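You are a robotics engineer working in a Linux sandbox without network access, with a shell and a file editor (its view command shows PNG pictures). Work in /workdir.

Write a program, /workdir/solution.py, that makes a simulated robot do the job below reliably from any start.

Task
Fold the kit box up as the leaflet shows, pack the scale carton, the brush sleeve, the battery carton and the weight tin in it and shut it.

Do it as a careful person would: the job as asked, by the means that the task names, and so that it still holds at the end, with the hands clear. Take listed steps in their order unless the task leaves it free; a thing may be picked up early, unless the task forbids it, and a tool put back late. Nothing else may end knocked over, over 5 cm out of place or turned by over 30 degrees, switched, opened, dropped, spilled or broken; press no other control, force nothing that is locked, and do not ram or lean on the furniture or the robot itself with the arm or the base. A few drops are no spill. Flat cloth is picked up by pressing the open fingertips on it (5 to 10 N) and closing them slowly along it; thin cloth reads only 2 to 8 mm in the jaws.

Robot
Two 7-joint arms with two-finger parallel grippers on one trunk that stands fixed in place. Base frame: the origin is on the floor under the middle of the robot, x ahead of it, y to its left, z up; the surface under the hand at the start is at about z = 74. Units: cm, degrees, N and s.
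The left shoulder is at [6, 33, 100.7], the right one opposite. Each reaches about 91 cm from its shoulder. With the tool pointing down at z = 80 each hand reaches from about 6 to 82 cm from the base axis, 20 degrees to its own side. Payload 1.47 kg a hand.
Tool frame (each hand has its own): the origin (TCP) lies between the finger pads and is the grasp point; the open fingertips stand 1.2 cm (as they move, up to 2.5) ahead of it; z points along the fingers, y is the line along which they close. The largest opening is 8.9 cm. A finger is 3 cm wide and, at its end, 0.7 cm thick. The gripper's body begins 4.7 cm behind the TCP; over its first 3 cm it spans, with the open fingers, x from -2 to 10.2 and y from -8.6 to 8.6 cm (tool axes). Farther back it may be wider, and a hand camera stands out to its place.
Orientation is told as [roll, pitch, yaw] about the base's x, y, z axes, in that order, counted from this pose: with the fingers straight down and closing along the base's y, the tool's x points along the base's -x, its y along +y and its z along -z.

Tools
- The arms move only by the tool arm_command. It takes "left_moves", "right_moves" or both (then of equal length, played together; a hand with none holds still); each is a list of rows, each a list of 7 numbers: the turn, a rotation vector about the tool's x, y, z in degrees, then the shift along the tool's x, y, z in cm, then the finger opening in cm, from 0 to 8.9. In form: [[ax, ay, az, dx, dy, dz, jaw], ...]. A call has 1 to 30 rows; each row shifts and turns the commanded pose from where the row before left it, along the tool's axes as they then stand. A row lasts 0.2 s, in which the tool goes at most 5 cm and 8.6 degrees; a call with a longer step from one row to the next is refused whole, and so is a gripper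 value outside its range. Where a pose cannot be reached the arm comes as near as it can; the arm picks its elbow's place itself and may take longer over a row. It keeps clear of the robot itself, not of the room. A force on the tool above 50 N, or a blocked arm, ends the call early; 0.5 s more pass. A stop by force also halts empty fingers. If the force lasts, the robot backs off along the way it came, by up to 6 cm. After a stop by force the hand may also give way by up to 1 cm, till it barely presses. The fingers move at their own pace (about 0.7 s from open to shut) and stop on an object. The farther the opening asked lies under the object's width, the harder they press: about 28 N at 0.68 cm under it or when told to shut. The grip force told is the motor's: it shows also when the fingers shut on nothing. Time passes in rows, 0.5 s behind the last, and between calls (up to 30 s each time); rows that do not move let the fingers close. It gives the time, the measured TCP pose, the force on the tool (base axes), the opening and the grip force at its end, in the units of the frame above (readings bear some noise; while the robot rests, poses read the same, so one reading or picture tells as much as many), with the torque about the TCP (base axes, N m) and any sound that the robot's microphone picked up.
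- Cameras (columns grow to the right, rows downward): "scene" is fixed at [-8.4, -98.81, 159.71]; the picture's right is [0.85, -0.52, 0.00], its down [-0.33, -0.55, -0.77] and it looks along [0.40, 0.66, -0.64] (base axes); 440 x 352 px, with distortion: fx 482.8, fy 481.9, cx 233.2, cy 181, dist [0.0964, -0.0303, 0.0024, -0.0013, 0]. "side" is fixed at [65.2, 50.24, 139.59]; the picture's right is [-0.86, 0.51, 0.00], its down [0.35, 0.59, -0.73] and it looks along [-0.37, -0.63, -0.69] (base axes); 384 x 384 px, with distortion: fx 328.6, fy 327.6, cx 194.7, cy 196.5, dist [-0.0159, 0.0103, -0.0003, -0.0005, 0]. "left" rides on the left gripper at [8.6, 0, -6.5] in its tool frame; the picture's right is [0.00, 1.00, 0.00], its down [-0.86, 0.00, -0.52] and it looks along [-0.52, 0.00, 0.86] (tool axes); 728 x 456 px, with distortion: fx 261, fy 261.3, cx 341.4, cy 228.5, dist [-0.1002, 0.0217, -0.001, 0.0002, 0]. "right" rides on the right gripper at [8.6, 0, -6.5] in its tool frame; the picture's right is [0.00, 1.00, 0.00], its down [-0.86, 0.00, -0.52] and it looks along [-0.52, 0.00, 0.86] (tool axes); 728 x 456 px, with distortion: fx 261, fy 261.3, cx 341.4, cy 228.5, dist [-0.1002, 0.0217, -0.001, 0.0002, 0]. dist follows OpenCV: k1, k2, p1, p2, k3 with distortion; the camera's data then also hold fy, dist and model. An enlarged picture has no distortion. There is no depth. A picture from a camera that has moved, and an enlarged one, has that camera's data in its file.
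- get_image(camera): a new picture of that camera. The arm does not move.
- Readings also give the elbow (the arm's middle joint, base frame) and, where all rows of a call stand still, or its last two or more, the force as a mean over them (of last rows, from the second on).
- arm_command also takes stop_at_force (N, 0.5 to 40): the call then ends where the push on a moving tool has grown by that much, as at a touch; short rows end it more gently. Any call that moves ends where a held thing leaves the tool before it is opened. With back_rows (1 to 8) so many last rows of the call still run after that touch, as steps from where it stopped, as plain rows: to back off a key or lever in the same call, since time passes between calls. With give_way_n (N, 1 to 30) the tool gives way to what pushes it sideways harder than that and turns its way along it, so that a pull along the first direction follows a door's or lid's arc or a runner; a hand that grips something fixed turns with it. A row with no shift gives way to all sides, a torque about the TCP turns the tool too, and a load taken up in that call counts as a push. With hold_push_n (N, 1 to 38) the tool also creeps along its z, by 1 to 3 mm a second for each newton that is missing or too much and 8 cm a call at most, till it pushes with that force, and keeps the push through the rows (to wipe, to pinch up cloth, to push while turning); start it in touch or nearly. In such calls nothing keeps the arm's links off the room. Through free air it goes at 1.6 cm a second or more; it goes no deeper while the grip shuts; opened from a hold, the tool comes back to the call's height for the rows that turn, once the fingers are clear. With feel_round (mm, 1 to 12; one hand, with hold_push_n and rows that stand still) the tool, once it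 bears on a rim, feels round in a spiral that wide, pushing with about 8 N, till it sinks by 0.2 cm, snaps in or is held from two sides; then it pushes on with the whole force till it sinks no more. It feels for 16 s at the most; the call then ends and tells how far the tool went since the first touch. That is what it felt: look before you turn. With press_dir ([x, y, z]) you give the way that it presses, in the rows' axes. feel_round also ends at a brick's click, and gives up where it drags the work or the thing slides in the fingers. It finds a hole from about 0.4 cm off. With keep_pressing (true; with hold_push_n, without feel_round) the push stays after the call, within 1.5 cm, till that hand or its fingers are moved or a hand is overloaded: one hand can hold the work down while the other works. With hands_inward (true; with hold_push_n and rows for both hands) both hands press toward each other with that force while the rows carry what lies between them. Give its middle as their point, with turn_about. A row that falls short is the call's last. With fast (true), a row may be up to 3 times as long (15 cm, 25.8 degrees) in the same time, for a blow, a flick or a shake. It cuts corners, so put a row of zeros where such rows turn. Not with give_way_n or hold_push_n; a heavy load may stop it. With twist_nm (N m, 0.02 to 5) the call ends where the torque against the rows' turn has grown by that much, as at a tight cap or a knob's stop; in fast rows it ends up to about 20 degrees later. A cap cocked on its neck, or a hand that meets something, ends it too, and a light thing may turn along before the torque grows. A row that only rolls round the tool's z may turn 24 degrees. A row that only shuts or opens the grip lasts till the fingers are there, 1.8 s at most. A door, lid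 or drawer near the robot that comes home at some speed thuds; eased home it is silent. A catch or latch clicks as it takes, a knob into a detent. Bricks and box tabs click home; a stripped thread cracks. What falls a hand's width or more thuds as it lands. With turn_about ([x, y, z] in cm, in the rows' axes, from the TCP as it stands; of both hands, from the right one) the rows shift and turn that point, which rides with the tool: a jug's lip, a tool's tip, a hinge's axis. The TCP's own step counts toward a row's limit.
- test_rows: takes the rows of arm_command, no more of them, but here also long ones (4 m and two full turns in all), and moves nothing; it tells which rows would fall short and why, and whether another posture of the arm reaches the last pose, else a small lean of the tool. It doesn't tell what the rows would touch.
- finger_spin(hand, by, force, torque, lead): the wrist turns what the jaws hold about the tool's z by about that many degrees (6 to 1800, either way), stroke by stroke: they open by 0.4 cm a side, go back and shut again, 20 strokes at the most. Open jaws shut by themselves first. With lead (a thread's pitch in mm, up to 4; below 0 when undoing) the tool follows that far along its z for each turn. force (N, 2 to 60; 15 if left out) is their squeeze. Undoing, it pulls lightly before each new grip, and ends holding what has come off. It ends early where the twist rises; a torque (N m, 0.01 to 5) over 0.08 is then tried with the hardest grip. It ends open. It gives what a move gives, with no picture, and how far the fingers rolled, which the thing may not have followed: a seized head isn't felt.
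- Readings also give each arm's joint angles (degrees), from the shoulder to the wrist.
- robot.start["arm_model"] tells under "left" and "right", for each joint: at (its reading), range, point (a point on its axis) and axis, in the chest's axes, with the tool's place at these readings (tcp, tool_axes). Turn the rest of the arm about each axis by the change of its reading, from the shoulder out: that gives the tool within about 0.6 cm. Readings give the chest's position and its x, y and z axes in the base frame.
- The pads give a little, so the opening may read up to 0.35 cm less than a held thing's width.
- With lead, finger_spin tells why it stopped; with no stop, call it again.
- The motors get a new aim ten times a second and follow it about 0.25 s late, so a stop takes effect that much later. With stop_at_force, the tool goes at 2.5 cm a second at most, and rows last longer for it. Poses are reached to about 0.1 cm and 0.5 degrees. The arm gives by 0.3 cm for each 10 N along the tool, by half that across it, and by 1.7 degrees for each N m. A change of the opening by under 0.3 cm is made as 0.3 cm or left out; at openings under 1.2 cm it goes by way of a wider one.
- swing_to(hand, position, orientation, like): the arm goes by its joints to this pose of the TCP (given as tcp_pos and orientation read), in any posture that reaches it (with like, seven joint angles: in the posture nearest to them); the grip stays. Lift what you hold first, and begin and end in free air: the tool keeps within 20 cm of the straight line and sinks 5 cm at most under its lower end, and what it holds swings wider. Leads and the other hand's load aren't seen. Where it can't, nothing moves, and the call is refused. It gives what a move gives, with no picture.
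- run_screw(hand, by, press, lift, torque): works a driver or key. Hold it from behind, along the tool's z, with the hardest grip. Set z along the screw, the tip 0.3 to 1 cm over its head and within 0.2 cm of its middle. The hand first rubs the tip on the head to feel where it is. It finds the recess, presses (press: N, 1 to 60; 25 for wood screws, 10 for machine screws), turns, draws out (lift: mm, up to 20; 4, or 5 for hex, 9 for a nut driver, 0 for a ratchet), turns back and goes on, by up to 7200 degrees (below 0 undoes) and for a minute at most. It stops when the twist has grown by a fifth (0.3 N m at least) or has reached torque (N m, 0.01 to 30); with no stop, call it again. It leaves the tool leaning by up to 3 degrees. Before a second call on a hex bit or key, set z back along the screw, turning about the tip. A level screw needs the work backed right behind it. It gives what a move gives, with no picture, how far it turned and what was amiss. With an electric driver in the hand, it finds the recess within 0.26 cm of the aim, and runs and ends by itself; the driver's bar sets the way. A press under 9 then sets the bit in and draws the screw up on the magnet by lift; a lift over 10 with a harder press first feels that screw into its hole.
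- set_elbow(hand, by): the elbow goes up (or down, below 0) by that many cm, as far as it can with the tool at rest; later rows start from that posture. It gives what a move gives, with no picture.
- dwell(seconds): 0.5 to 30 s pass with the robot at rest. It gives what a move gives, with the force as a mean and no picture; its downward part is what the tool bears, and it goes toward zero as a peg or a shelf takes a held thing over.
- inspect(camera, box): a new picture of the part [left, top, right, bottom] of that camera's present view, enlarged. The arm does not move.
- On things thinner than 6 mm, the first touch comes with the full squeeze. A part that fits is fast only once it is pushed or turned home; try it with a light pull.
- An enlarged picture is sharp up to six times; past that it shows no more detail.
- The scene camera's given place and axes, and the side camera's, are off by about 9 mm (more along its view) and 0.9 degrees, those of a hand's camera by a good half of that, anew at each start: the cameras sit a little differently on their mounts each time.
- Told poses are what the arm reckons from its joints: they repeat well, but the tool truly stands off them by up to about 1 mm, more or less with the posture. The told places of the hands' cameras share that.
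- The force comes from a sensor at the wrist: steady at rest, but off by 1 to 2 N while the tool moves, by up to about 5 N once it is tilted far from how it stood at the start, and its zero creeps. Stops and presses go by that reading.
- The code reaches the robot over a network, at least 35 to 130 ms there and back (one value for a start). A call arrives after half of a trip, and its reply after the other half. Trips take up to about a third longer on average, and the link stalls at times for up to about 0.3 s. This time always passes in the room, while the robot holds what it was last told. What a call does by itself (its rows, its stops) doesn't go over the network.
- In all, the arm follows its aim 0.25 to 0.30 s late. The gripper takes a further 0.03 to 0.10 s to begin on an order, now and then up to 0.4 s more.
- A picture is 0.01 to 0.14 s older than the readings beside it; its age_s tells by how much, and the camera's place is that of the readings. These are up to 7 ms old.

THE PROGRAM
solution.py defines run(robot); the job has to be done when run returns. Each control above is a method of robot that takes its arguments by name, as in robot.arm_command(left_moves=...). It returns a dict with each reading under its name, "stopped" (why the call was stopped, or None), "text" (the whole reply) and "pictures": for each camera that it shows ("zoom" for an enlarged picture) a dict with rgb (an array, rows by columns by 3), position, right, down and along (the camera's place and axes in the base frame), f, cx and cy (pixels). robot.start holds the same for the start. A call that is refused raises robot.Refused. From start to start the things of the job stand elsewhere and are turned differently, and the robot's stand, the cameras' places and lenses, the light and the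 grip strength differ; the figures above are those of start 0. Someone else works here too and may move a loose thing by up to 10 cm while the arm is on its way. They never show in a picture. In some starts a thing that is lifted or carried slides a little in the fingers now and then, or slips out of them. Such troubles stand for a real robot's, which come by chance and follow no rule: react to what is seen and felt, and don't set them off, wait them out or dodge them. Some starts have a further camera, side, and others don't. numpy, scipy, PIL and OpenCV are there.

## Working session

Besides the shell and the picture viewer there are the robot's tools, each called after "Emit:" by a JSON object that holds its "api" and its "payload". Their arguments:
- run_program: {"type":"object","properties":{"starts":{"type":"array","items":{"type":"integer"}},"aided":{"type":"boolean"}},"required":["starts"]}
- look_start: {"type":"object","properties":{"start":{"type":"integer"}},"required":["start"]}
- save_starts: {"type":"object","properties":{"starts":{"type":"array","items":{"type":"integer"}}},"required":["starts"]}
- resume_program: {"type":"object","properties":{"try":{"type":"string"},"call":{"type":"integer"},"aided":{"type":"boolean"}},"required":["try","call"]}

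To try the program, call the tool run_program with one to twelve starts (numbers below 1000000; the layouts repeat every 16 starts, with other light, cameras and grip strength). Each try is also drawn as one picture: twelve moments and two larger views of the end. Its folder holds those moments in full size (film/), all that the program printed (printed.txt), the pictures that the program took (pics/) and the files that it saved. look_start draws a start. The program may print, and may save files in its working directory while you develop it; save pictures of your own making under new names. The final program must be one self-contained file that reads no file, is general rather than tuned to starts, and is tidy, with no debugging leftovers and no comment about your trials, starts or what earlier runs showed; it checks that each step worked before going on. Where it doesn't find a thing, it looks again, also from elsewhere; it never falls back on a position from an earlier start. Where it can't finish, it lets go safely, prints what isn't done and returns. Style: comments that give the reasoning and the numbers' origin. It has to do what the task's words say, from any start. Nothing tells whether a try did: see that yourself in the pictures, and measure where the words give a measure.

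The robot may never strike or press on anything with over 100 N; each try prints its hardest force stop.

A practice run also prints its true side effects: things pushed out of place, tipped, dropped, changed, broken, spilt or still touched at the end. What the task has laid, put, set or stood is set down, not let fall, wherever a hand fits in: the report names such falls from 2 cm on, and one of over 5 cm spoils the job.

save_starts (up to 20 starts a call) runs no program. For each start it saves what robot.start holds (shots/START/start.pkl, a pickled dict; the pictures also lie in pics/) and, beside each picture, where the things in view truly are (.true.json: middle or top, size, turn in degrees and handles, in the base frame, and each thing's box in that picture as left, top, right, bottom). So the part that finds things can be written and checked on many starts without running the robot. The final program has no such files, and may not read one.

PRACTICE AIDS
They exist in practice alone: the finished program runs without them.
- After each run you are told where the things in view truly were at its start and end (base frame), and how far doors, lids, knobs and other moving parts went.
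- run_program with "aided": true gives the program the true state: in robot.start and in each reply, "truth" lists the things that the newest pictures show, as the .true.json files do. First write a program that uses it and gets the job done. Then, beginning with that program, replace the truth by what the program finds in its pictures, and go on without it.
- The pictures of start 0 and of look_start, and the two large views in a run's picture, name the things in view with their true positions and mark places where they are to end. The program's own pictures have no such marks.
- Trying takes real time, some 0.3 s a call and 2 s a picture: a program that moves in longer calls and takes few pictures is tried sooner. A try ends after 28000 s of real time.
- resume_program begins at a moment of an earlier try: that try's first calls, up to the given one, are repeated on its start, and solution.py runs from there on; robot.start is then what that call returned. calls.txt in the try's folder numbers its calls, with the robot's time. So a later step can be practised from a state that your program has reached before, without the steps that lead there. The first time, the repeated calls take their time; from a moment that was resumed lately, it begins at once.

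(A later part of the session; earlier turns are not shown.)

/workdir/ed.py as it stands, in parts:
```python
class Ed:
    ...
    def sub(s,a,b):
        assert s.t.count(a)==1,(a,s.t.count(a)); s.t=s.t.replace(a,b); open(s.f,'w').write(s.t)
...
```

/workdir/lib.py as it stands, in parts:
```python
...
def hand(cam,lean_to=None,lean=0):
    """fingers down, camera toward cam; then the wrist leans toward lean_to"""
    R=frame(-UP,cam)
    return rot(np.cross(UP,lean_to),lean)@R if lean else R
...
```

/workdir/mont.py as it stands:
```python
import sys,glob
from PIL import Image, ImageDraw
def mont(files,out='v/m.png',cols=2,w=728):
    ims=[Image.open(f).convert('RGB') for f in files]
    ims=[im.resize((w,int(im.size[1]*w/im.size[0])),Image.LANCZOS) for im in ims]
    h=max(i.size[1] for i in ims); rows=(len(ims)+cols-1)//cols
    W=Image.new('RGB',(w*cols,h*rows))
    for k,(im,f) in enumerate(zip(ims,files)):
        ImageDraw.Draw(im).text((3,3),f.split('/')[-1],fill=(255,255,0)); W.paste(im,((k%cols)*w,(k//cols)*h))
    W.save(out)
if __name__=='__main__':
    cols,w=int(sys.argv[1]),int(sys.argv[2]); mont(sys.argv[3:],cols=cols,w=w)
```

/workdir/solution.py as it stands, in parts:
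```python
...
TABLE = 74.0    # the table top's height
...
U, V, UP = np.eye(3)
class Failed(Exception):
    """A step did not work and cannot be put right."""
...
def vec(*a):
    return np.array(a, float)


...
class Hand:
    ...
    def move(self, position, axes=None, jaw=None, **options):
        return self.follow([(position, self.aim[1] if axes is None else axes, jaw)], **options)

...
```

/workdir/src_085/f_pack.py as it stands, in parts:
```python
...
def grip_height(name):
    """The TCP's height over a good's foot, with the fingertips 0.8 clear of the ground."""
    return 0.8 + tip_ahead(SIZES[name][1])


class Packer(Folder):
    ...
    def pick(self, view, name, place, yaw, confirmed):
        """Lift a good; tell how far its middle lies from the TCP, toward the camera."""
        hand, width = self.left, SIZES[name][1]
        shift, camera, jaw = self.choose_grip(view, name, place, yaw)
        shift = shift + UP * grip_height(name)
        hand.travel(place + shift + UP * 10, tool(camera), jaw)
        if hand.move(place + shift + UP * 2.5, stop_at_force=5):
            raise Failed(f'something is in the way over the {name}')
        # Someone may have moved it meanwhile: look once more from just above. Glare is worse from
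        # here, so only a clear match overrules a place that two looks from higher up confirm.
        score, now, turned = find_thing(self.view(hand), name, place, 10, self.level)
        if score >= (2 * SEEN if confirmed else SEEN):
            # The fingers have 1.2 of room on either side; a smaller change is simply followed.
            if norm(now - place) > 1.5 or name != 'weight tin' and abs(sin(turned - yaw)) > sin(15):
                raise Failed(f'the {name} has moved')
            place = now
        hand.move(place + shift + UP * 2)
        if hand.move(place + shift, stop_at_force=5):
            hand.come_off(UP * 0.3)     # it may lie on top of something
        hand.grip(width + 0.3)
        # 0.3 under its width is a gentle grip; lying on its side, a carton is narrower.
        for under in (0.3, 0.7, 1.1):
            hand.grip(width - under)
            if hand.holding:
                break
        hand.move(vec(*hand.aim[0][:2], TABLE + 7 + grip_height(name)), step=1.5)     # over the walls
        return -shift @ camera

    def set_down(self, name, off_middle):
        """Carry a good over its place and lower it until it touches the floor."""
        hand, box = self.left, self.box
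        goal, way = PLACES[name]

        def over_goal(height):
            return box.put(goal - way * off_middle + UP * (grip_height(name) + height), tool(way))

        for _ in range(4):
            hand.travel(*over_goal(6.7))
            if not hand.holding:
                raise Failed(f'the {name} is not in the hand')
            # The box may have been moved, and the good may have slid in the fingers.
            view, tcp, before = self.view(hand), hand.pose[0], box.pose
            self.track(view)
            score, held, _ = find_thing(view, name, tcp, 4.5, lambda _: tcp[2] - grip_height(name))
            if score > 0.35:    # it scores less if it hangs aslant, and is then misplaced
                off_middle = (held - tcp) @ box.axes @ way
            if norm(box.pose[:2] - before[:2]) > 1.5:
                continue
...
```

View /workdir/v/m.png

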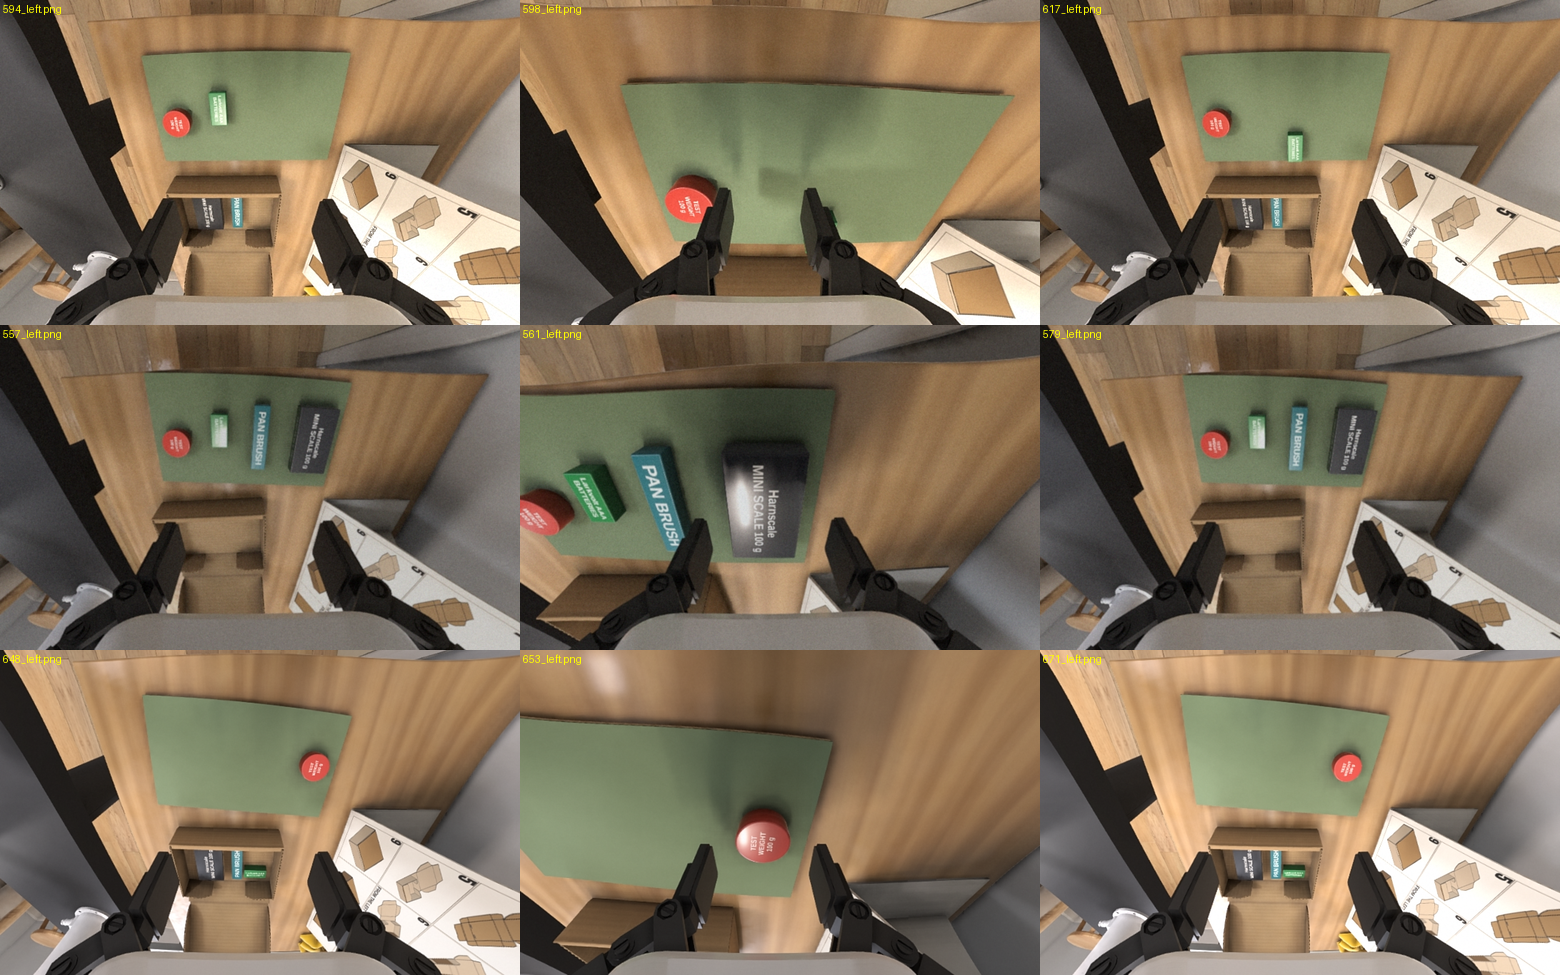

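```bash
cd /workdir && for f in runs/0[78]*/log.txt; do n=$(grep -n "not in the hand" $f | head -1 | cut -d: -f1); [ -n "$n" ] && { echo "== $f"; sed -n "$((n-9)),$((n))p" $f | sed 's/ J\[[^]]*\]//' | cut -c1-190; }; done 2>/dev/null | head -90; sed -n 506,519p runs/086_start306/calls.txt | tr '\n' ';'; echo; sed -n 595,608p runs/086_start307/calls.txt | tr '\n' ';'
```

```text
== runs/074_start208/log.txt
  thing battery carton 0.41 at 38.8,17.4,74.9 93
548 t1038 pick:1410  L(-1.7 21.2 6.1) F(0 0 -0) w4.81
549 t1039 pick:1411  L(-1.7 21.2 4.1) F(0 0 -1) w4.81
550 t1040 pick:1413  L(-1.7 21.2 4.1) F(0 0 -0) w2.73
551 t1042 pick:1416  L(-1.7 21.2 4.1) F(0 0 -1) w2.39
552 t1043 pick:1419  L(-1.7 21.3 10.3) F(0 0 -1) w2.39
553 t1044 set_down:1431  L(0.9 12.6 10.2) F(0 1 -1) w2.04 STOP row 5 (left hand): the held thing left the tool
554 t1046 set_down:1431  L(5.8 -3.1 10.3) F(1 0 -1) w2.04
555 t1047 set_down:1431  L(5.8 -3.1 10.3) F(0 0 -1) w2.04
  PRINT Trying again: the battery carton is not in the hand
== runs/079_start213/log.txt
  thing battery carton 0.47 at 42.6,13.4,74.9 80
528 t1040 pick:1430  L(-1.1 22.9 6.2) F(-1 2 0) w4.84
529 t1041 pick:1431  L(-1.2 22.9 4.2) F(-1 2 1) w4.84
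530 t1042 pick:1433  L(-1.2 22.9 4.2) F(-1 2 1) w2.72
531 t1044 pick:1436  L(-1.2 22.9 4.2) F(-1 2 1) w2.4
532 t1045 pick:1439  L(-1.2 22.9 9.5) F(-1 2 0) w2.04 STOP row 5 (left hand): the held thing left the tool
533 t1046 pick:1439  L(-1.2 23.0 10.3) F(-1 2 1) w2.04
534 t1049 set_down:1451  L(5.8 -3.1 10.3) F(-1 2 1) w2.04
535 t1049 set_down:1451  L(5.8 -3.1 10.3) F(-1 2 1) w2.04
  PRINT Trying again: the battery carton is not in the hand
== runs/083_start221/log.txt
  thing weight tin 0.65 at 39.9,16.8,74.9 80
562 t1081 pick:1450  L(-6.0 19.3 6.1) F(-0 0 0) w6.56
563 t1082 pick:1451  L(-6.0 19.3 4.1) F(-0 0 0) w6.56
564 t1083 pick:1453  L(-6.0 19.3 4.1) F(-0 0 0) w4.48
565 t1085 pick:1456  L(-6.0 19.3 4.1) F(0 0 0) w4.16
566 t1086 pick:1459  L(-6.0 19.3 10.3) F(-0 0 -1) w4.16
567 t1088 set_down:1471  L(-0.9 11.8 10.2) F(0 0 0) w3.92 STOP row 6 (left hand): the held thing left the tool
568 t1090 set_down:1471  L(5.9 1.8 10.1) F(-0 -0 0) w3.92
569 t1090 set_down:1471  L(5.8 1.9 10.3) F(-0 0 0) w3.92
  PRINT Trying again: the weight tin is not in the hand
506 1008.9 s get_image;507 1009.9 s arm_command;508 1011.3 s arm_command;509 1012.3 s arm_command;510 1013.1 s arm_command;511 1014.7 s arm_command;512 1015.5 s arm_command;513 1017.9 s arm_command;514 1018.7 s arm_command;515 1019.5 s arm_command;516 1020.6 s arm_command;517 1021.6 s arm_command;518 1022.5 s arm_command;519 1022.5 s get_image;
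595 1118.8 s get_image;596 1119.7 s arm_command;597 1121.0 s arm_command;598 1122.0 s arm_command;599 1123.2 s arm_command;600 1124.7 s arm_command;601 1125.5 s arm_command;602 1128.5 s arm_command;603 1129.2 s arm_command;604 1130.2 s arm_command;605 1131.3 s arm_command;606 1134.3 s arm_command;607 1135.0 s arm_command;608 1135.1 s get_image;
```

```bash
cd /workdir && python3 - <<'E'
from ed import Ed
e=Ed('f_pack.py')
e.sub("""            place = now
        hand.move(place + shift + UP * 2)
""","""            place = now
        elif not confirmed:
            raise Failed(f'the {name} is not to be seen under the hand')
        hand.move(place + shift + UP * 2)
""")
e.sub("""            if hand.holding:
                break
        hand.move(vec(*hand.aim[0][:2], TABLE + 7 + grip_height(name)), step=1.5)     # over the walls
""","""            if hand.holding:
                break
        else:
            raise Failed(f'the fingers miss the {name}')
        hand.move(vec(*hand.aim[0][:2], TABLE + 7 + grip_height(name)), step=1.5)     # over the walls
        if not hand.holding:
            raise Failed(f'the {name} slips out as it is lifted')
""")
e.sub("""raise Failed(f'the {name} is not in the hand')""","""raise Failed(f'the {name} slips out on the way')""")
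E
cat ed.py; cat src/*.py > solution.py && python3 -m py_compile solution.py && diff final_086.py solution.py; awk 'length>110{print FILENAME": "FNR}' solution.py
```

```text
class Ed:
    def __init__(s,f): s.f='/workdir/src/'+f; s.t=open(s.f).read()
    def sub(s,a,b):
        assert s.t.count(a)==1,(a,s.t.count(a)); s.t=s.t.replace(a,b); open(s.f,'w').write(s.t)
    def rep(s,a,b,new):
        i=s.t.index(a); j=s.t.index(b,i) if b else len(s.t); s.t=s.t[:i]+new+s.t[j:]; open(s.f,'w').write(s.t)
1462a1463,1464
>         elif not confirmed:
>             raise Failed(f'the {name} is not to be seen under the hand')
1471a1474,1475
>         else:
>             raise Failed(f'the fingers miss the {name}')
1472a1477,1478
>         if not hand.holding:
>             raise Failed(f'the {name} slips out as it is lifted')
1486c1492
<                 raise Failed(f'the {name} is not in the hand')
---
>                 raise Failed(f'the {name} slips out on the way')
```

```bash
cd /workdir && cp solution.py final_087.py
```

```text
(no output)
```

Emit:
{"api": "run_program", "payload": {"starts": [305,306]}}

```text
start 305: the program ran to its end; ended at 1212 s after 611 calls; force stops 0; side effects: none; picture: runs/087_start305/film.png
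truly, at the start (base frame, cm): kit box middle [48.1, -22.7, 74.1], turned 176.0 degrees; scale carton middle [57.7, 12.7, 75.9], turned -89.0 degrees; kit box inside top [48.1, -22.8, 74.3], turned 176.0 degrees; brush sleeve middle [49.7, 12.6, 75.7], turned -89.0 degrees; battery carton middle [43.7, 13.6, 75.7], turned -89.0 degrees; weight tin middle [37.2, 11.5, 75.8], turned -89.0 degrees; goods board middle [47.7, 12.6, 74.4], turned -89.0 degrees; kit box right side middle [35.8, -21.9, 74.1], turned to 0.0 degrees (shut 90.0, open 0.0); kit box right front ear middle [36.5, -11.7, 74.1], turned to -0.0 degrees (shut 90.0, open 0.0); kit box front wall middle [48.8, -12.4, 74.1], turned to -0.0 degrees (shut 90.0, open 0.0); kit box wall top middle [48.9, -9.4, 74.1], turned to -0.0 degrees (shut 90.0, open 0.0); kit box inner wall middle [49.1, -6.5, 74.1], turned to 0.0 degrees (shut 90.0, open 0.0); kit box right back ear middle [35.2, -32.1, 74.1], turned to 0.0 degrees (shut 90.0, open 0.0); kit box back wall middle [47.5, -33.0, 74.1], turned to -0.0 degrees (shut 90.0, open 0.0); kit box left side middle [60.4, -23.4, 74.1], turned to 0.0 degrees (shut 90.0, open 0.0); kit box left front ear middle [61.0, -13.2, 74.1], turned to -0.0 degrees (shut 90.0, open 0.0)
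truly, at the end (base frame, cm): kit box middle [44.6, -7.5, 74.1], turned 179.0 degrees; scale carton middle [40.8, -7.7, 75.3], turned -91.0 degrees; kit box inside top [44.6, -7.6, 74.3], turned 179.0 degrees; brush sleeve middle [46.5, -7.7, 75.1], turned -91.0 degrees; battery carton middle [50.3, -11.0, 75.1], turned 179.0 degrees; weight tin middle [50.4, -5.8, 75.2], turned -180.0 degrees; kit box right back ear middle [37.8, -14.7, 76.8], turned to 89.5 degrees (shut 90.0, open 0.0); kit box back wall middle [44.5, -15.3, 76.8], turned to 87.6 degrees (shut 90.0, open 0.0); kit box lid middle [44.6, -8.2, 79.5], turned to 91.7 degrees (shut 90.0, open 0.0); kit box left back ear middle [51.2, -14.9, 76.8], turned to 89.5 degrees (shut 90.0, open 0.0); kit box right lid wing middle [35.4, -7.7, 77.5], turned to 91.0 degrees (shut 90.0, open 0.0); kit box right side middle [34.9, -7.3, 76.8], turned to 89.5 degrees (shut 90.0, open 0.0); goods board middle [47.7, 12.6, 74.4], turned -89.0 degrees; kit box left lid wing middle [53.8, -8.0, 77.5], turned to 89.8 degrees (shut 90.0, open 0.0); kit box left side middle [54.3, -7.6, 76.8], turned to 89.5 degrees (shut 90.0, open 0.0); kit box wall top middle [44.7, -0.1, 79.4], turned to 91.5 degrees (shut 90.0, open 0.0)
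truly, parts that move: kit box right side turns from 90 (shut) to 0 (open) degrees: 0 at the start, 0 to 145.3 on the way, 89.5 at the end; kit box right front ear turns from 90 (shut) to 0 (open) degrees: -0 at the start, -25.3 to 139 on the way, 89.6 at the end; kit box front wall turns from 90 (shut) to 0 (open) degrees: -0 at the start, -0 to 90.5 on the way, 89.5 at the end; kit box wall top turns from 90 (shut) to 0 (open) degrees: -0 at the start, -0 to 93.1 on the way, 91.5 at the end; kit box inner wall turns from 90 (shut) to 0 (open) degrees: 0 at the start, -1.9 to 121.9 on the way, 87.7 at the end; kit box right back ear turns from 90 (shut) to 0 (open) degrees: 0 at the start, -25.3 to 146.8 on the way, 89.5 at the end; kit box back wall turns from 90 (shut) to 0 (open) degrees: -0 at the start, -0.1 to 90 on the way, 87.6 at the end; kit box left side turns from 90 (shut) to 0 (open) degrees: 0 at the start, 0 to 141 on the way, 89.5 at the end
The box is folded, packed and shut.

start 306: the program ran to its end; ended at 1184 s after 612 calls; force stops 0; side effects: none; picture: runs/087_start306/film.png
truly, at the start (base frame, cm): kit box middle [47.2, -19.6, 74.1], turned -177.0 degrees; scale carton middle [63.4, 15.7, 75.9], turned -93.0 degrees; kit box inside top [47.3, -19.8, 74.3], turned -177.0 degrees; brush sleeve middle [55.4, 16.1, 75.7], turned -93.0 degrees; battery carton middle [49.5, 17.3, 75.7], turned -93.0 degrees; weight tin middle [42.9, 15.7, 75.8], turned -93.0 degrees; leaflet middle [77.3, -17.7, 87.3], turned -92.0 degrees; kit box left side middle [59.5, -18.9, 74.1], turned to 0.0 degrees (shut 90.0, open 0.0); kit box left back ear middle [60.1, -29.2, 74.1], turned to 0.0 degrees (shut 90.0, open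 0.0); goods board middle [53.4, 16.1, 74.4], turned -93.0 degrees; kit box left front ear middle [59.0, -8.7, 74.1], turned to -0.0 degrees (shut 90.0, open 0.0); kit box back wall middle [47.8, -29.9, 74.1], turned to -0.0 degrees (shut 90.0, open 0.0); kit box left lid wing middle [59.6, -39.4, 74.1], turned to 0.0 degrees (shut 90.0, open 0.0); kit box front wall middle [46.7, -9.3, 74.1], turned to -0.0 degrees (shut 90.0, open 0.0); kit box inner wall middle [46.3, -3.4, 74.1], turned to -0.0 degrees (shut 90.0, open 0.0); kit box lid middle [48.4, -39.7, 74.1], turned to 0.0 degrees (shut 90.0, open 0.0)
truly, at the end (base frame, cm): kit box middle [46.4, -4.5, 74.1], turned 180.0 degrees; scale carton middle [42.6, -4.7, 75.3], turned -91.0 degrees; kit box inside top [46.4, -4.7, 74.3], turned 180.0 degrees; brush sleeve middle [48.5, -4.7, 75.1], turned -90.0 degrees; battery carton middle [52.3, -8.0, 75.1], turned 179.0 degrees; weight tin middle [52.3, -2.8, 75.2], turned 173.0 degrees; kit box right back ear middle [39.6, -11.8, 76.8], turned to 89.5 degrees (shut 90.0, open 0.0); kit box back wall middle [46.4, -12.3, 76.8], turned to 87.6 degrees (shut 90.0, open 0.0); kit box lid middle [46.4, -5.2, 79.4], turned to 92.4 degrees (shut 90.0, open 0.0); kit box left back ear middle [53.1, -11.9, 76.8], turned to 89.5 degrees (shut 90.0, open 0.0); kit box right lid wing middle [37.2, -4.8, 77.4], turned to 90.8 degrees (shut 90.0, open 0.0); goods board middle [53.4, 16.1, 74.4], turned -93.0 degrees; kit box right side middle [36.7, -4.4, 76.8], turned to 89.5 degrees (shut 90.0, open 0.0); kit box wall top middle [46.5, 2.8, 79.4], turned to 91.1 degrees (shut 90.0, open 0.0); kit box right front ear middle [39.7, 2.9, 76.8], turned to 89.6 degrees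 (shut 90.0, open 0.0); kit box front wall middle [46.5, 3.2, 76.8], turned to 89.5 degrees (shut 90.0, open 0.0)
truly, parts that move: kit box left side turns from 90 (shut) to 0 (open) degrees: 0 at the start, 0 to 140.3 on the way, 89.4 at the end; kit box left back ear turns from 90 (shut) to 0 (open) degrees: 0 at the start, -11.7 to 145.7 on the way, 89.5 at the end; kit box left front ear turns from 90 (shut) to 0 (open) degrees: -0 at the start, -11.7 to 140.5 on the way, 89.6 at the end; kit box back wall turns from 90 (shut) to 0 (open) degrees: -0 at the start, -0.3 to 89.7 on the way, 87.6 at the end; kit box left lid wing turns from 90 (shut) to 0 (open) degrees: 0 at the start, 0 to 149 on the way, 88.8 at the end; kit box front wall turns from 90 (shut) to 0 (open) degrees: -0 at the start, -0 to 90.8 on the way, 89.5 at the end; kit box inner wall turns from 90 (shut) to 0 (open) degrees: -0 at the start, -2.6 to 122.5 on the way, 88.1 at the end; kit box lid turns from 90 (shut) to 0 (open) degrees: 0 at the start, -0.4 to 92.4 on the way, 92.4 at the end
The box is folded, packed and shut.
```

```bash
cd /workdir; md5sum solution.py final_087.py
```

```text
6da7ee3939bd043ccfecd08bf9433b60  solution.py
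6da7ee3939bd043ccfecd08bf9433b60  final_087.py
```

Emit:
{"api": "run_program", "payload": {"starts": [314,315,316,317,319,320]}}

```text
start 314: the program ran to its end; ended at 1294 s after 643 calls; force stops 0; side effects: none; picture: runs/088_start314/film.png
truly, at the start (base frame, cm): kit box middle [43.1, -18.7, 74.1], turned 154.0 degrees; scale carton middle [54.4, 14.3, 75.9], turned -106.0 degrees; kit box inside top [43.1, -18.8, 74.3], turned 154.0 degrees; brush sleeve middle [46.7, 16.5, 75.7], turned -106.0 degrees; battery carton middle [41.2, 19.1, 75.7], turned -106.0 degrees; weight tin middle [34.4, 18.9, 75.8], turned -106.0 degrees; kit box front wall middle [47.7, -9.4, 74.1], turned to -0.0 degrees (shut 90.0, open 0.0); kit box right side middle [32.1, -13.2, 74.1], turned to 0.0 degrees (shut 90.0, open 0.0); kit box wall top middle [49.1, -6.7, 74.1], turned to -0.0 degrees (shut 90.0, open 0.0); goods board middle [44.7, 17.0, 74.4], turned -106.0 degrees; kit box back wall middle [38.5, -27.9, 74.1], turned to -0.0 degrees (shut 90.0, open 0.0); kit box left side middle [54.2, -24.1, 74.1], turned to 0.0 degrees (shut 90.0, open 0.0); kit box right front ear middle [36.7, -4.0, 74.1], turned to -0.0 degrees (shut 90.0, open 0.0); kit box inner wall middle [50.4, -4.1, 74.1], turned to -0.0 degrees (shut 90.0, open 0.0); kit box left front ear middle [58.7, -15.0, 74.1], turned to -0.0 degrees (shut 90.0, open 0.0); kit box right back ear middle [27.6, -22.4, 74.1], turned to 0.0 degrees (shut 90.0, open 0.0)
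truly, at the end (base frame, cm): kit box middle [42.3, -5.1, 74.1], turned 178.0 degrees; scale carton middle [38.5, -5.1, 75.3], turned -92.0 degrees; kit box inside top [42.3, -5.2, 74.3], turned 178.0 degrees; brush sleeve middle [44.2, -5.3, 75.1], turned -92.0 degrees; battery carton middle [48.1, -8.7, 75.1], turned 178.0 degrees; weight tin middle [48.2, -3.6, 75.2], turned 163.0 degrees; kit box back wall middle [41.9, -12.8, 76.8], turned to 87.6 degrees (shut 90.0, open 0.0); kit box right back ear middle [35.2, -12.1, 76.8], turned to 89.5 degrees (shut 90.0, open 0.0); goods board middle [44.7, 17.0, 74.4], turned -106.0 degrees; kit box left back ear middle [48.7, -12.7, 76.8], turned to 89.5 degrees (shut 90.0, open 0.0); kit box lid middle [42.2, -5.8, 79.5], turned to 92.3 degrees (shut 90.0, open 0.0); kit box right lid wing middle [33.1, -5.1, 77.4], turned to 90.5 degrees (shut 90.0, open 0.0); kit box wall top middle [42.6, 2.3, 79.4], turned to 91.2 degrees (shut 90.0, open 0.0); kit box right side middle [32.6, -4.7, 76.8], turned to 89.5 degrees (shut 90.0, open 0.0); kit box right front ear middle [35.8, 2.5, 76.8], turned to 89.6 degrees (shut 90.0, open 0.0); kit box left lid wing middle [51.4, -5.8, 77.4], turned to 90.2 degrees (shut 90.0, open 0.0)
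truly, parts that move: kit box front wall turns from 90 (shut) to 0 (open) degrees: -0 at the start, -0 to 90.5 on the way, 89.5 at the end; kit box right side turns from 90 (shut) to 0 (open) degrees: 0 at the start, 0 to 145.8 on the way, 89.5 at the end; kit box wall top turns from 90 (shut) to 0 (open) degrees: -0 at the start, -0 to 92.8 on the way, 91.2 at the end; kit box back wall turns from 90 (shut) to 0 (open) degrees: -0 at the start, -0.2 to 89.7 on the way, 87.6 at the end; kit box left side turns from 90 (shut) to 0 (open) degrees: 0 at the start, 0 to 140.2 on the way, 89.5 at the end; kit box right front ear turns from 90 (shut) to 0 (open) degrees: -0 at the start, -26.8 to 141.5 on the way, 89.6 at the end; kit box inner wall turns from 90 (shut) to 0 (open) degrees: -0 at the start, -2.3 to 122.4 on the way, 88.1 at the end; kit box left front ear turns from 90 (shut) to 0 (open) degrees: -0 at the start, -11.6 to 139.5 on the way, 89.6 at the end
Trying again: the battery carton is not to be seen under the hand
The box is folded, packed and shut.

start 315: the program ran to its end; ended at 1290 s after 647 calls; force stops 0; side effects: none; picture: runs/088_start315/film.png
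truly, at the start (base frame, cm): kit box middle [39.6, -18.1, 74.1], turned -161.0 degrees; scale carton middle [56.2, 13.8, 75.9], turned -88.0 degrees; kit box inside top [39.6, -18.2, 74.3], turned -161.0 degrees; brush sleeve middle [48.2, 13.5, 75.7], turned -88.0 degrees; battery carton middle [42.2, 14.2, 75.7], turned -88.0 degrees; weight tin middle [35.8, 11.9, 75.8], turned -88.0 degrees; kit box left side middle [51.2, -14.0, 74.1], turned to 0.0 degrees (shut 90.0, open 0.0); kit box front wall middle [36.1, -8.3, 74.1], turned to -0.0 degrees (shut 90.0, open 0.0); kit box left front ear middle [47.8, -4.3, 74.1], turned to -0.0 degrees (shut 90.0, open 0.0); goods board middle [46.2, 13.4, 74.4], turned -88.0 degrees; kit box wall top middle [35.2, -5.5, 74.1], turned to -0.0 degrees (shut 90.0, open 0.0); kit box back wall middle [43.0, -27.8, 74.1], turned to -0.0 degrees (shut 90.0, open 0.0); kit box left back ear middle [54.6, -23.7, 74.1], turned to 0.0 degrees (shut 90.0, open 0.0); kit box inner wall middle [34.2, -2.8, 74.1], turned to -0.0 degrees (shut 90.0, open 0.0); kit box right side middle [28.0, -22.2, 74.1], turned to -0.0 degrees (shut 90.0, open 0.0); kit box right front ear middle [24.6, -12.5, 74.1], turned to -0.0 degrees (shut 90.0, open 0.0)
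truly, at the end (base frame, cm): kit box middle [43.4, -6.9, 74.1], turned -178.0 degrees; scale carton middle [39.8, -7.3, 75.3], turned -88.0 degrees; kit box inside top [43.4, -7.1, 74.3], turned -178.0 degrees; brush sleeve middle [45.4, -7.1, 75.1], turned -88.0 degrees; battery carton middle [49.2, -10.0, 75.1], turned -179.0 degrees; weight tin middle [49.0, -4.9, 75.2], turned -175.0 degrees; kit box right back ear middle [36.9, -14.5, 76.8], turned to 89.5 degrees (shut 90.0, open 0.0); kit box back wall middle [43.7, -14.7, 76.8], turned to 87.6 degrees (shut 90.0, open 0.0); kit box lid middle [43.5, -7.7, 79.4], turned to 92.5 degrees (shut 90.0, open 0.0); kit box left back ear middle [50.4, -14.1, 76.8], turned to 89.5 degrees (shut 90.0, open 0.0); goods board middle [46.2, 13.4, 74.4], turned -88.0 degrees; kit box right lid wing middle [34.3, -7.6, 77.4], turned to 90.8 degrees (shut 90.0, open 0.0); kit box right side middle [33.8, -7.3, 76.8], turned to 89.5 degrees (shut 90.0, open 0.0); kit box left lid wing middle [52.7, -7.0, 77.4], turned to 89.6 degrees (shut 90.0, open 0.0); kit box wall top middle [43.2, 0.4, 79.4], turned to 90.8 degrees (shut 90.0, open 0.0); kit box left side middle [53.1, -6.6, 76.8], turned to 89.5 degrees (shut 90.0, open 0.0)
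truly, parts that move: kit box left side turns from 90 (shut) to 0 (open) degrees: 0 at the start, 0 to 140.3 on the way, 89.5 at the end; kit box front wall turns from 90 (shut) to 0 (open) degrees: -0 at the start, -0 to 90.6 on the way, 89.5 at the end; kit box left front ear turns from 90 (shut) to 0 (open) degrees: -0 at the start, -11.8 to 140.2 on the way, 89.6 at the end; kit box wall top turns from 90 (shut) to 0 (open) degrees: -0 at the start, -0 to 92.5 on the way, 90.8 at the end; kit box back wall turns from 90 (shut) to 0 (open) degrees: -0 at the start, -0.6 to 90.1 on the way, 87.6 at the end; kit box left back ear turns from 90 (shut) to 0 (open) degrees: 0 at the start, -11.7 to 145.4 on the way, 89.5 at the end; kit box inner wall turns from 90 (shut) to 0 (open) degrees: -0 at the start, -2.2 to 121.7 on the way, 88.4 at the end; kit box right side turns from 90 (shut) to 0 (open) degrees: -0 at the start, -0 to 144.9 on the way, 89.5 at the end
The box is folded, packed and shut.

start 316: the program ran to its end; ended at 1273 s after 667 calls; force stops 0; side effects: none; picture: runs/088_start316/film.png
truly, at the start (base frame, cm): kit box middle [46.6, -11.2, 74.1], turned -169.0 degrees; scale carton middle [57.7, 24.3, 75.9], turned -90.0 degrees; kit box inside top [46.6, -11.3, 74.3], turned -169.0 degrees; brush sleeve middle [49.7, 24.3, 75.7], turned -90.0 degrees; battery carton middle [43.7, 25.2, 75.7], turned -90.0 degrees; weight tin middle [37.3, 23.2, 75.8], turned -90.0 degrees; kit box front wall middle [44.6, -1.0, 74.1], turned to -0.0 degrees (shut 90.0, open 0.0); kit box right side middle [34.5, -13.5, 74.1], turned to 0.0 degrees (shut 90.0, open 0.0); kit box back wall middle [48.5, -21.3, 74.1], turned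 to -0.0 degrees (shut 90.0, open 0.0); kit box wall top middle [44.1, 1.9, 74.1], turned to -0.0 degrees (shut 90.0, open 0.0); kit box left side middle [58.7, -8.8, 74.1], turned to 0.0 degrees (shut 90.0, open 0.0); kit box right front ear middle [32.6, -3.4, 74.1], turned to -0.0 degrees (shut 90.0, open 0.0); kit box right back ear middle [36.4, -23.5, 74.1], turned to 0.0 degrees (shut 90.0, open 0.0); kit box inner wall middle [43.5, 4.8, 74.1], turned to -0.0 degrees (shut 90.0, open 0.0); kit box left front ear middle [56.7, 1.2, 74.1], turned to -0.0 degrees (shut 90.0, open 0.0); kit box left back ear middle [60.6, -18.9, 74.1], turned to 0.0 degrees (shut 90.0, open 0.0)
truly, at the end (base frame, cm): kit box middle [44.0, 4.3, 74.1], turned -178.0 degrees; kit box inside top [44.0, 4.1, 74.3], turned -178.0 degrees; weight tin middle [49.9, 6.3, 75.2], turned -178.0 degrees; kit box wall top middle [43.7, 11.6, 79.4], turned to 91.3 degrees (shut 90.0, open 0.0); goods board middle [47.7, 24.3, 74.4], turned -90.0 degrees; kit box right front ear middle [37.0, 11.4, 76.8], turned to 89.6 degrees (shut 90.0, open 0.0); kit box front wall middle [43.7, 12.0, 76.8], turned to 89.5 degrees (shut 90.0, open 0.0); kit box inner wall middle [43.8, 11.2, 76.8], turned to 88.0 degrees (shut 90.0, open 0.0); kit box lid flap middle [43.8, 10.8, 77.1], turned to 86.7 degrees (shut 90.0, open 0.0); kit box left front ear middle [50.5, 11.8, 76.8], turned to 89.6 degrees (shut 90.0, open 0.0); kit box lid middle [44.0, 3.6, 79.4], turned to 93.0 degrees (shut 90.0, open 0.0); kit box right lid wing middle [34.9, 3.6, 77.3], turned to 91.7 degrees (shut 90.0, open 0.0); kit box right side middle [34.3, 4.0, 76.8], turned to 89.5 degrees (shut 90.0, open 0.0); kit box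 right back ear middle [37.5, -3.3, 76.8], turned to 89.5 degrees (shut 90.0, open 0.0); kit box back wall middle [44.2, -3.5, 76.8], turned to 87.7 degrees (shut 90.0, open 0.0); kit box left lid wing middle [53.2, 4.1, 77.3], turned to 88.4 degrees (shut 90.0, open 0.0)
truly, parts that move: kit box front wall turns from 90 (shut) to 0 (open) degrees: -0 at the start, -0 to 90.5 on the way, 89.5 at the end; kit box right side turns from 90 (shut) to 0 (open) degrees: 0 at the start, 0 to 145.7 on the way, 89.5 at the end; kit box back wall turns from 90 (shut) to 0 (open) degrees: -0 at the start, -0.1 to 89.9 on the way, 87.7 at the end; kit box wall top turns from 90 (shut) to 0 (open) degrees: -0 at the start, -0 to 92.9 on the way, 91.3 at the end; kit box left side turns from 90 (shut) to 0 (open) degrees: 0 at the start, 0 to 140 on the way, 89.5 at the end; kit box right front ear turns from 90 (shut) to 0 (open) degrees: -0 at the start, -26.4 to 139.4 on the way, 89.6 at the end; kit box right back ear turns from 90 (shut) to 0 (open) degrees: 0 at the start, -26.4 to 144.7 on the way, 89.5 at the end; kit box inner wall turns from 90 (shut) to 0 (open) degrees: -0 at the start, -2.8 to 122.6 on the way, 88 at the end
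Trying again: the scale carton has moved
The box is folded, packed and shut.

start 317: the program ran to its end; ended at 1190 s after 617 calls; force stops 0; side effects: none; picture: runs/088_start317/film.png
truly, at the start (base frame, cm): kit box middle [46.0, -13.6, 74.1], turned 177.0 degrees; scale carton middle [60.2, 19.8, 75.9], turned -85.0 degrees; kit box inside top [46.0, -13.8, 74.3], turned 177.0 degrees; brush sleeve middle [52.3, 19.0, 75.7], turned -85.0 degrees; battery carton middle [46.2, 19.4, 75.7], turned -85.0 degrees; weight tin middle [39.9, 16.8, 75.8], turned -85.0 degrees; kit box left back ear middle [57.7, -24.5, 74.1], turned to 0.0 degrees (shut 90.0, open 0.0); kit box left side middle [58.3, -14.3, 74.1], turned to 0.0 degrees (shut 90.0, open 0.0); leaflet middle [76.6, -14.7, 87.3], turned -91.0 degrees; kit box left lid wing middle [56.1, -34.6, 74.1], turned to 0.0 degrees (shut 90.0, open 0.0); kit box back wall middle [45.4, -23.9, 74.1], turned to -0.0 degrees (shut 90.0, open 0.0); kit box lid middle [44.9, -33.7, 74.1], turned to 0.0 degrees (shut 90.0, open 0.0); kit box left front ear middle [58.9, -4.0, 74.1], turned to -0.0 degrees (shut 90.0, open 0.0); kit box front wall middle [46.6, -3.3, 74.1], turned to -0.0 degrees (shut 90.0, open 0.0); kit box lid flap middle [44.3, -43.0, 74.1], turned to 0.0 degrees (shut 90.0, open 0.0); kit box right back ear middle [33.1, -23.1, 74.1], turned to 0.0 degrees (shut 90.0, open 0.0)
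truly, at the end (base frame, cm): kit box middle [46.1, -2.1, 74.1], turned 179.0 degrees; scale carton middle [42.3, -2.2, 75.3], turned -91.0 degrees; kit box inside top [46.1, -2.3, 74.3], turned 179.0 degrees; brush sleeve middle [48.0, -2.4, 75.1], turned -91.0 degrees; battery carton middle [51.9, -5.3, 75.1], turned 178.0 degrees; weight tin middle [52.1, -0.2, 75.2], turned -175.0 degrees; kit box right back ear middle [39.2, -9.3, 76.8], turned to 89.5 degrees (shut 90.0, open 0.0); goods board middle [50.3, 18.8, 74.4], turned -85.0 degrees; kit box back wall middle [45.9, -9.9, 76.8], turned to 87.6 degrees (shut 90.0, open 0.0); kit box wall top middle [46.3, 5.3, 79.4], turned to 90.8 degrees (shut 90.0, open 0.0); kit box right front ear middle [39.5, 5.4, 76.8], turned to 89.6 degrees (shut 90.0, open 0.0); kit box left back ear middle [52.7, -9.6, 76.8], turned to 89.5 degrees (shut 90.0, open 0.0); kit box front wall middle [46.3, 5.6, 76.8], turned to 89.5 degrees (shut 90.0, open 0.0); kit box lid middle [46.1, -2.8, 79.4], turned to 92.6 degrees (shut 90.0, open 0.0); kit box inner wall middle [46.3, 4.9, 76.8], turned to 88.5 degrees (shut 90.0, open 0.0); kit box lid flap middle [46.3, 4.4, 77.2], turned to 87.1 degrees (shut 90.0, open 0.0)
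truly, parts that move: kit box left back ear turns from 90 (shut) to 0 (open) degrees: 0 at the start, -14.9 to 143.6 on the way, 89.5 at the end; kit box left side turns from 90 (shut) to 0 (open) degrees: 0 at the start, 0 to 141.8 on the way, 89.4 at the end; kit box left lid wing turns from 90 (shut) to 0 (open) degrees: 0 at the start, 0 to 149.4 on the way, 89.1 at the end; kit box back wall turns from 90 (shut) to 0 (open) degrees: -0 at the start, -0.4 to 89.8 on the way, 87.6 at the end; kit box lid turns from 90 (shut) to 0 (open) degrees: 0 at the start, -0.4 to 92.6 on the way, 92.6 at the end; kit box left front ear turns from 90 (shut) to 0 (open) degrees: -0 at the start, -14.9 to 137.3 on the way, 89.6 at the end; kit box front wall turns from 90 (shut) to 0 (open) degrees: -0 at the start, -0 to 90.5 on the way, 89.5 at the end; kit box lid flap turns from 90 (shut) to 0 (open) degrees: 0 at the start, 0 to 120.1 on the way, 87.1 at the end
The box is folded, packed and shut.

start 319: the program ran to its end; ended at 1250 s after 619 calls; force stops 0; side effects: none; picture: runs/088_start319/film.png
truly, at the start (base frame, cm): kit box middle [43.2, -17.9, 74.1], turned 166.0 degrees; scale carton middle [55.5, 19.9, 75.9], turned -89.0 degrees; kit box inside top [43.2, -18.1, 74.3], turned 166.0 degrees; brush sleeve middle [47.5, 19.8, 75.7], turned -89.0 degrees; battery carton middle [41.5, 20.7, 75.7], turned -89.0 degrees; weight tin middle [35.0, 18.7, 75.8], turned -89.0 degrees; kit box left side middle [55.2, -20.8, 74.1], turned to 0.0 degrees (shut 90.0, open 0.0); kit box left front ear middle [57.6, -10.8, 74.1], turned to -0.0 degrees (shut 90.0, open 0.0); kit box front wall middle [45.7, -7.9, 74.1], turned to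 -0.0 degrees (shut 90.0, open 0.0); kit box wall top middle [46.4, -4.9, 74.1], turned to -0.0 degrees (shut 90.0, open 0.0); kit box inner wall middle [47.1, -2.1, 74.1], turned to -0.0 degrees (shut 90.0, open 0.0); kit box left back ear middle [52.7, -30.8, 74.1], turned to 0.0 degrees (shut 90.0, open 0.0); goods board middle [45.5, 19.8, 74.4], turned -89.0 degrees; kit box back wall middle [40.8, -27.9, 74.1], turned to -0.0 degrees (shut 90.0, open 0.0); kit box right side middle [31.2, -15.0, 74.1], turned to 0.0 degrees (shut 90.0, open 0.0); kit box right front ear middle [33.7, -5.0, 74.1], turned to -0.0 degrees (shut 90.0, open 0.0)
truly, at the end (base frame, cm): kit box middle [42.3, 0.0, 74.1], turned 179.0 degrees; scale carton middle [38.4, -0.1, 75.3], turned -92.0 degrees; kit box inside top [42.3, -0.2, 74.3], turned 179.0 degrees; brush sleeve middle [44.1, -0.4, 75.1], turned -91.0 degrees; battery carton middle [48.1, -3.5, 75.1], turned 178.0 degrees; weight tin middle [48.0, 1.6, 75.2], turned -176.0 degrees; goods board middle [45.5, 19.8, 74.4], turned -89.0 degrees; kit box wall top middle [42.5, 7.4, 79.4], turned to 91.5 degrees (shut 90.0, open 0.0); kit box right front ear middle [35.7, 7.5, 76.8], turned to 89.6 degrees (shut 90.0, open 0.0); kit box back wall middle [42.1, -7.7, 76.8], turned to 87.6 degrees (shut 90.0, open 0.0); kit box front wall middle [42.5, 7.7, 76.8], turned to 89.5 degrees (shut 90.0, open 0.0); kit box right back ear middle [35.3, -7.2, 76.8], turned to 89.5 degrees (shut 90.0, open 0.0); kit box inner wall middle [42.5, 7.0, 76.8], turned to 87.7 degrees (shut 90.0, open 0.0); kit box lid flap middle [42.4, 6.5, 77.1], turned to 87.0 degrees (shut 90.0, open 0.0); kit box left back ear middle [48.8, -7.5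, 76.8], turned to 89.5 degrees (shut 90.0, open 0.0); kit box left front ear middle [49.2, 7.2, 76.8], turned to 89.6 degrees (shut 90.0, open 0.0)
truly, parts that move: kit box left side turns from 90 (shut) to 0 (open) degrees: 0 at the start, 0 to 140.7 on the way, 89.5 at the end; kit box left front ear turns from 90 (shut) to 0 (open) degrees: -0 at the start, -12.7 to 138.6 on the way, 89.6 at the end; kit box front wall turns from 90 (shut) to 0 (open) degrees: -0 at the start, -0 to 90.5 on the way, 89.5 at the end; kit box wall top turns from 90 (shut) to 0 (open) degrees: -0 at the start, -0 to 93.2 on the way, 91.5 at the end; kit box inner wall turns from 90 (shut) to 0 (open) degrees: -0 at the start, -3 to 123.5 on the way, 87.7 at the end; kit box left back ear turns from 90 (shut) to 0 (open) degrees: 0 at the start, -12.7 to 144.2 on the way, 89.5 at the end; kit box back wall turns from 90 (shut) to 0 (open) degrees: -0 at the start, -0.2 to 89.5 on the way, 87.6 at the end; kit box right side turns from 90 (shut) to 0 (open) degrees: 0 at the start, 0 to 145.6 on the way, 89.5 at the end
The box is folded, packed and shut.

start 320: the program ran to its end; ended at 1193 s after 618 calls; force stops 0; side effects: none; picture: runs/088_start320/film.png
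truly, at the start (base frame, cm): kit box middle [37.5, -12.6, 74.1], turned -176.0 degrees; scale carton middle [52.7, 16.9, 75.9], turned -87.0 degrees; kit box inside top [37.5, -12.8, 74.3], turned -176.0 degrees; brush sleeve middle [44.7, 16.5, 75.7], turned -87.0 degrees; battery carton middle [38.6, 17.2, 75.7], turned -87.0 degrees; weight tin middle [32.2, 14.9, 75.8], turned -87.0 degrees; goods board middle [42.7, 16.4, 74.4], turned -87.0 degrees; kit box front wall middle [36.7, -2.3, 74.1], turned to -0.0 degrees (shut 90.0, open 0.0); kit box wall top middle [36.5, 0.7, 74.1], turned to -0.0 degrees (shut 90.0, open 0.0); kit box inner wall middle [36.3, 3.6, 74.1], turned to -0.0 degrees (shut 90.0, open 0.0); kit box left side middle [49.8, -11.8, 74.1], turned to 0.0 degrees (shut 90.0, open 0.0); kit box left front ear middle [49.0, -1.5, 74.1], turned to -0.0 degrees (shut 90.0, open 0.0); kit box right side middle [25.2, -13.5, 74.1], turned to 0.0 degrees (shut 90.0, open 0.0); kit box back wall middle [38.2, -22.9, 74.1], turned to -0.0 degrees (shut 90.0, open 0.0); kit box right front ear middle [24.5, -3.3, 74.1], turned to -0.0 degrees (shut 90.0, open 0.0); kit box left back ear middle [50.5, -22.0, 74.1], turned to 0.0 degrees (shut 90.0, open 0.0)
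truly, at the end (base frame, cm): kit box middle [41.8, -4.0, 74.1], turned -179.0 degrees; scale carton middle [38.0, -4.4, 75.3], turned -88.0 degrees; kit box inside top [41.8, -4.2, 74.3], turned -179.0 degrees; brush sleeve middle [43.8, -4.2, 75.1], turned -89.0 degrees; battery carton middle [47.8, -7.2, 75.1], turned -179.0 degrees; weight tin middle [47.5, -2.0, 75.2], turned -176.0 degrees; goods board middle [42.7, 16.4, 74.4], turned -87.0 degrees; kit box right back ear middle [35.2, -11.5, 76.8], turned to 89.6 degrees (shut 90.0, open 0.0); kit box back wall middle [42.0, -11.7, 76.8], turned to 89.7 degrees (shut 90.0, open 0.0); kit box left back ear middle [48.7, -11.2, 76.8], turned to 89.6 degrees (shut 90.0, open 0.0); kit box lid middle [41.8, -4.5, 79.2], turned to 92.3 degrees (shut 90.0, open 0.0); kit box wall top middle [41.6, 3.3, 79.4], turned to 90.8 degrees (shut 90.0, open 0.0); kit box right lid wing middle [32.7, -4.5, 77.2], turned to 91.4 degrees (shut 90.0, open 0.0); kit box right side middle [32.1, -4.2, 76.8], turned to 89.5 degrees (shut 90.0, open 0.0); kit box front wall middle [41.6, 3.7, 76.8], turned to 89.5 degrees (shut 90.0, open 0.0); kit box right front ear middle [34.9, 3.2, 76.8], turned to 89.6 degrees (shut 90.0, open 0.0)
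truly, parts that move: kit box front wall turns from 90 (shut) to 0 (open) degrees: -0 at the start, -0 to 90.5 on the way, 89.5 at the end; kit box wall top turns from 90 (shut) to 0 (open) degrees: -0 at the start, -0 to 92.4 on the way, 90.8 at the end; kit box inner wall turns from 90 (shut) to 0 (open) degrees: -0 at the start, -3 to 120.8 on the way, 88.5 at the end; kit box left side turns from 90 (shut) to 0 (open) degrees: 0 at the start, 0 to 140.5 on the way, 89.5 at the end; kit box left front ear turns from 90 (shut) to 0 (open) degrees: -0 at the start, -12.3 to 138.1 on the way, 89.6 at the end; kit box right side turns from 90 (shut) to 0 (open) degrees: 0 at the start, 0 to 146.5 on the way, 89.5 at the end; kit box back wall turns from 90 (shut) to 0 (open) degrees: -0 at the start, -0.5 to 89.8 on the way, 89.7 at the end; kit box right front ear turns from 90 (shut) to 0 (open) degrees: -0 at the start, -27.9 to 138.1 on the way, 89.6 at the end
The box is folded, packed and shut.
```

```bash
cd /workdir; a=$(ls runs/088_start316/pics/*_left.png | tail -3); b=$(ls runs/088_start314/pics/*_left.png | tail -15 | head -6); echo $a $b; python3 mont.py 3 520 $a $b
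```

```text
runs/088_start316/pics/682_left.png runs/088_start316/pics/685_left.png runs/088_start316/pics/719_left.png runs/088_start314/pics/590_left.png runs/088_start314/pics/595_left.png runs/088_start314/pics/600_left.png runs/088_start314/pics/605_left.png runs/088_start314/pics/610_left.png runs/088_start314/pics/614_left.png
```

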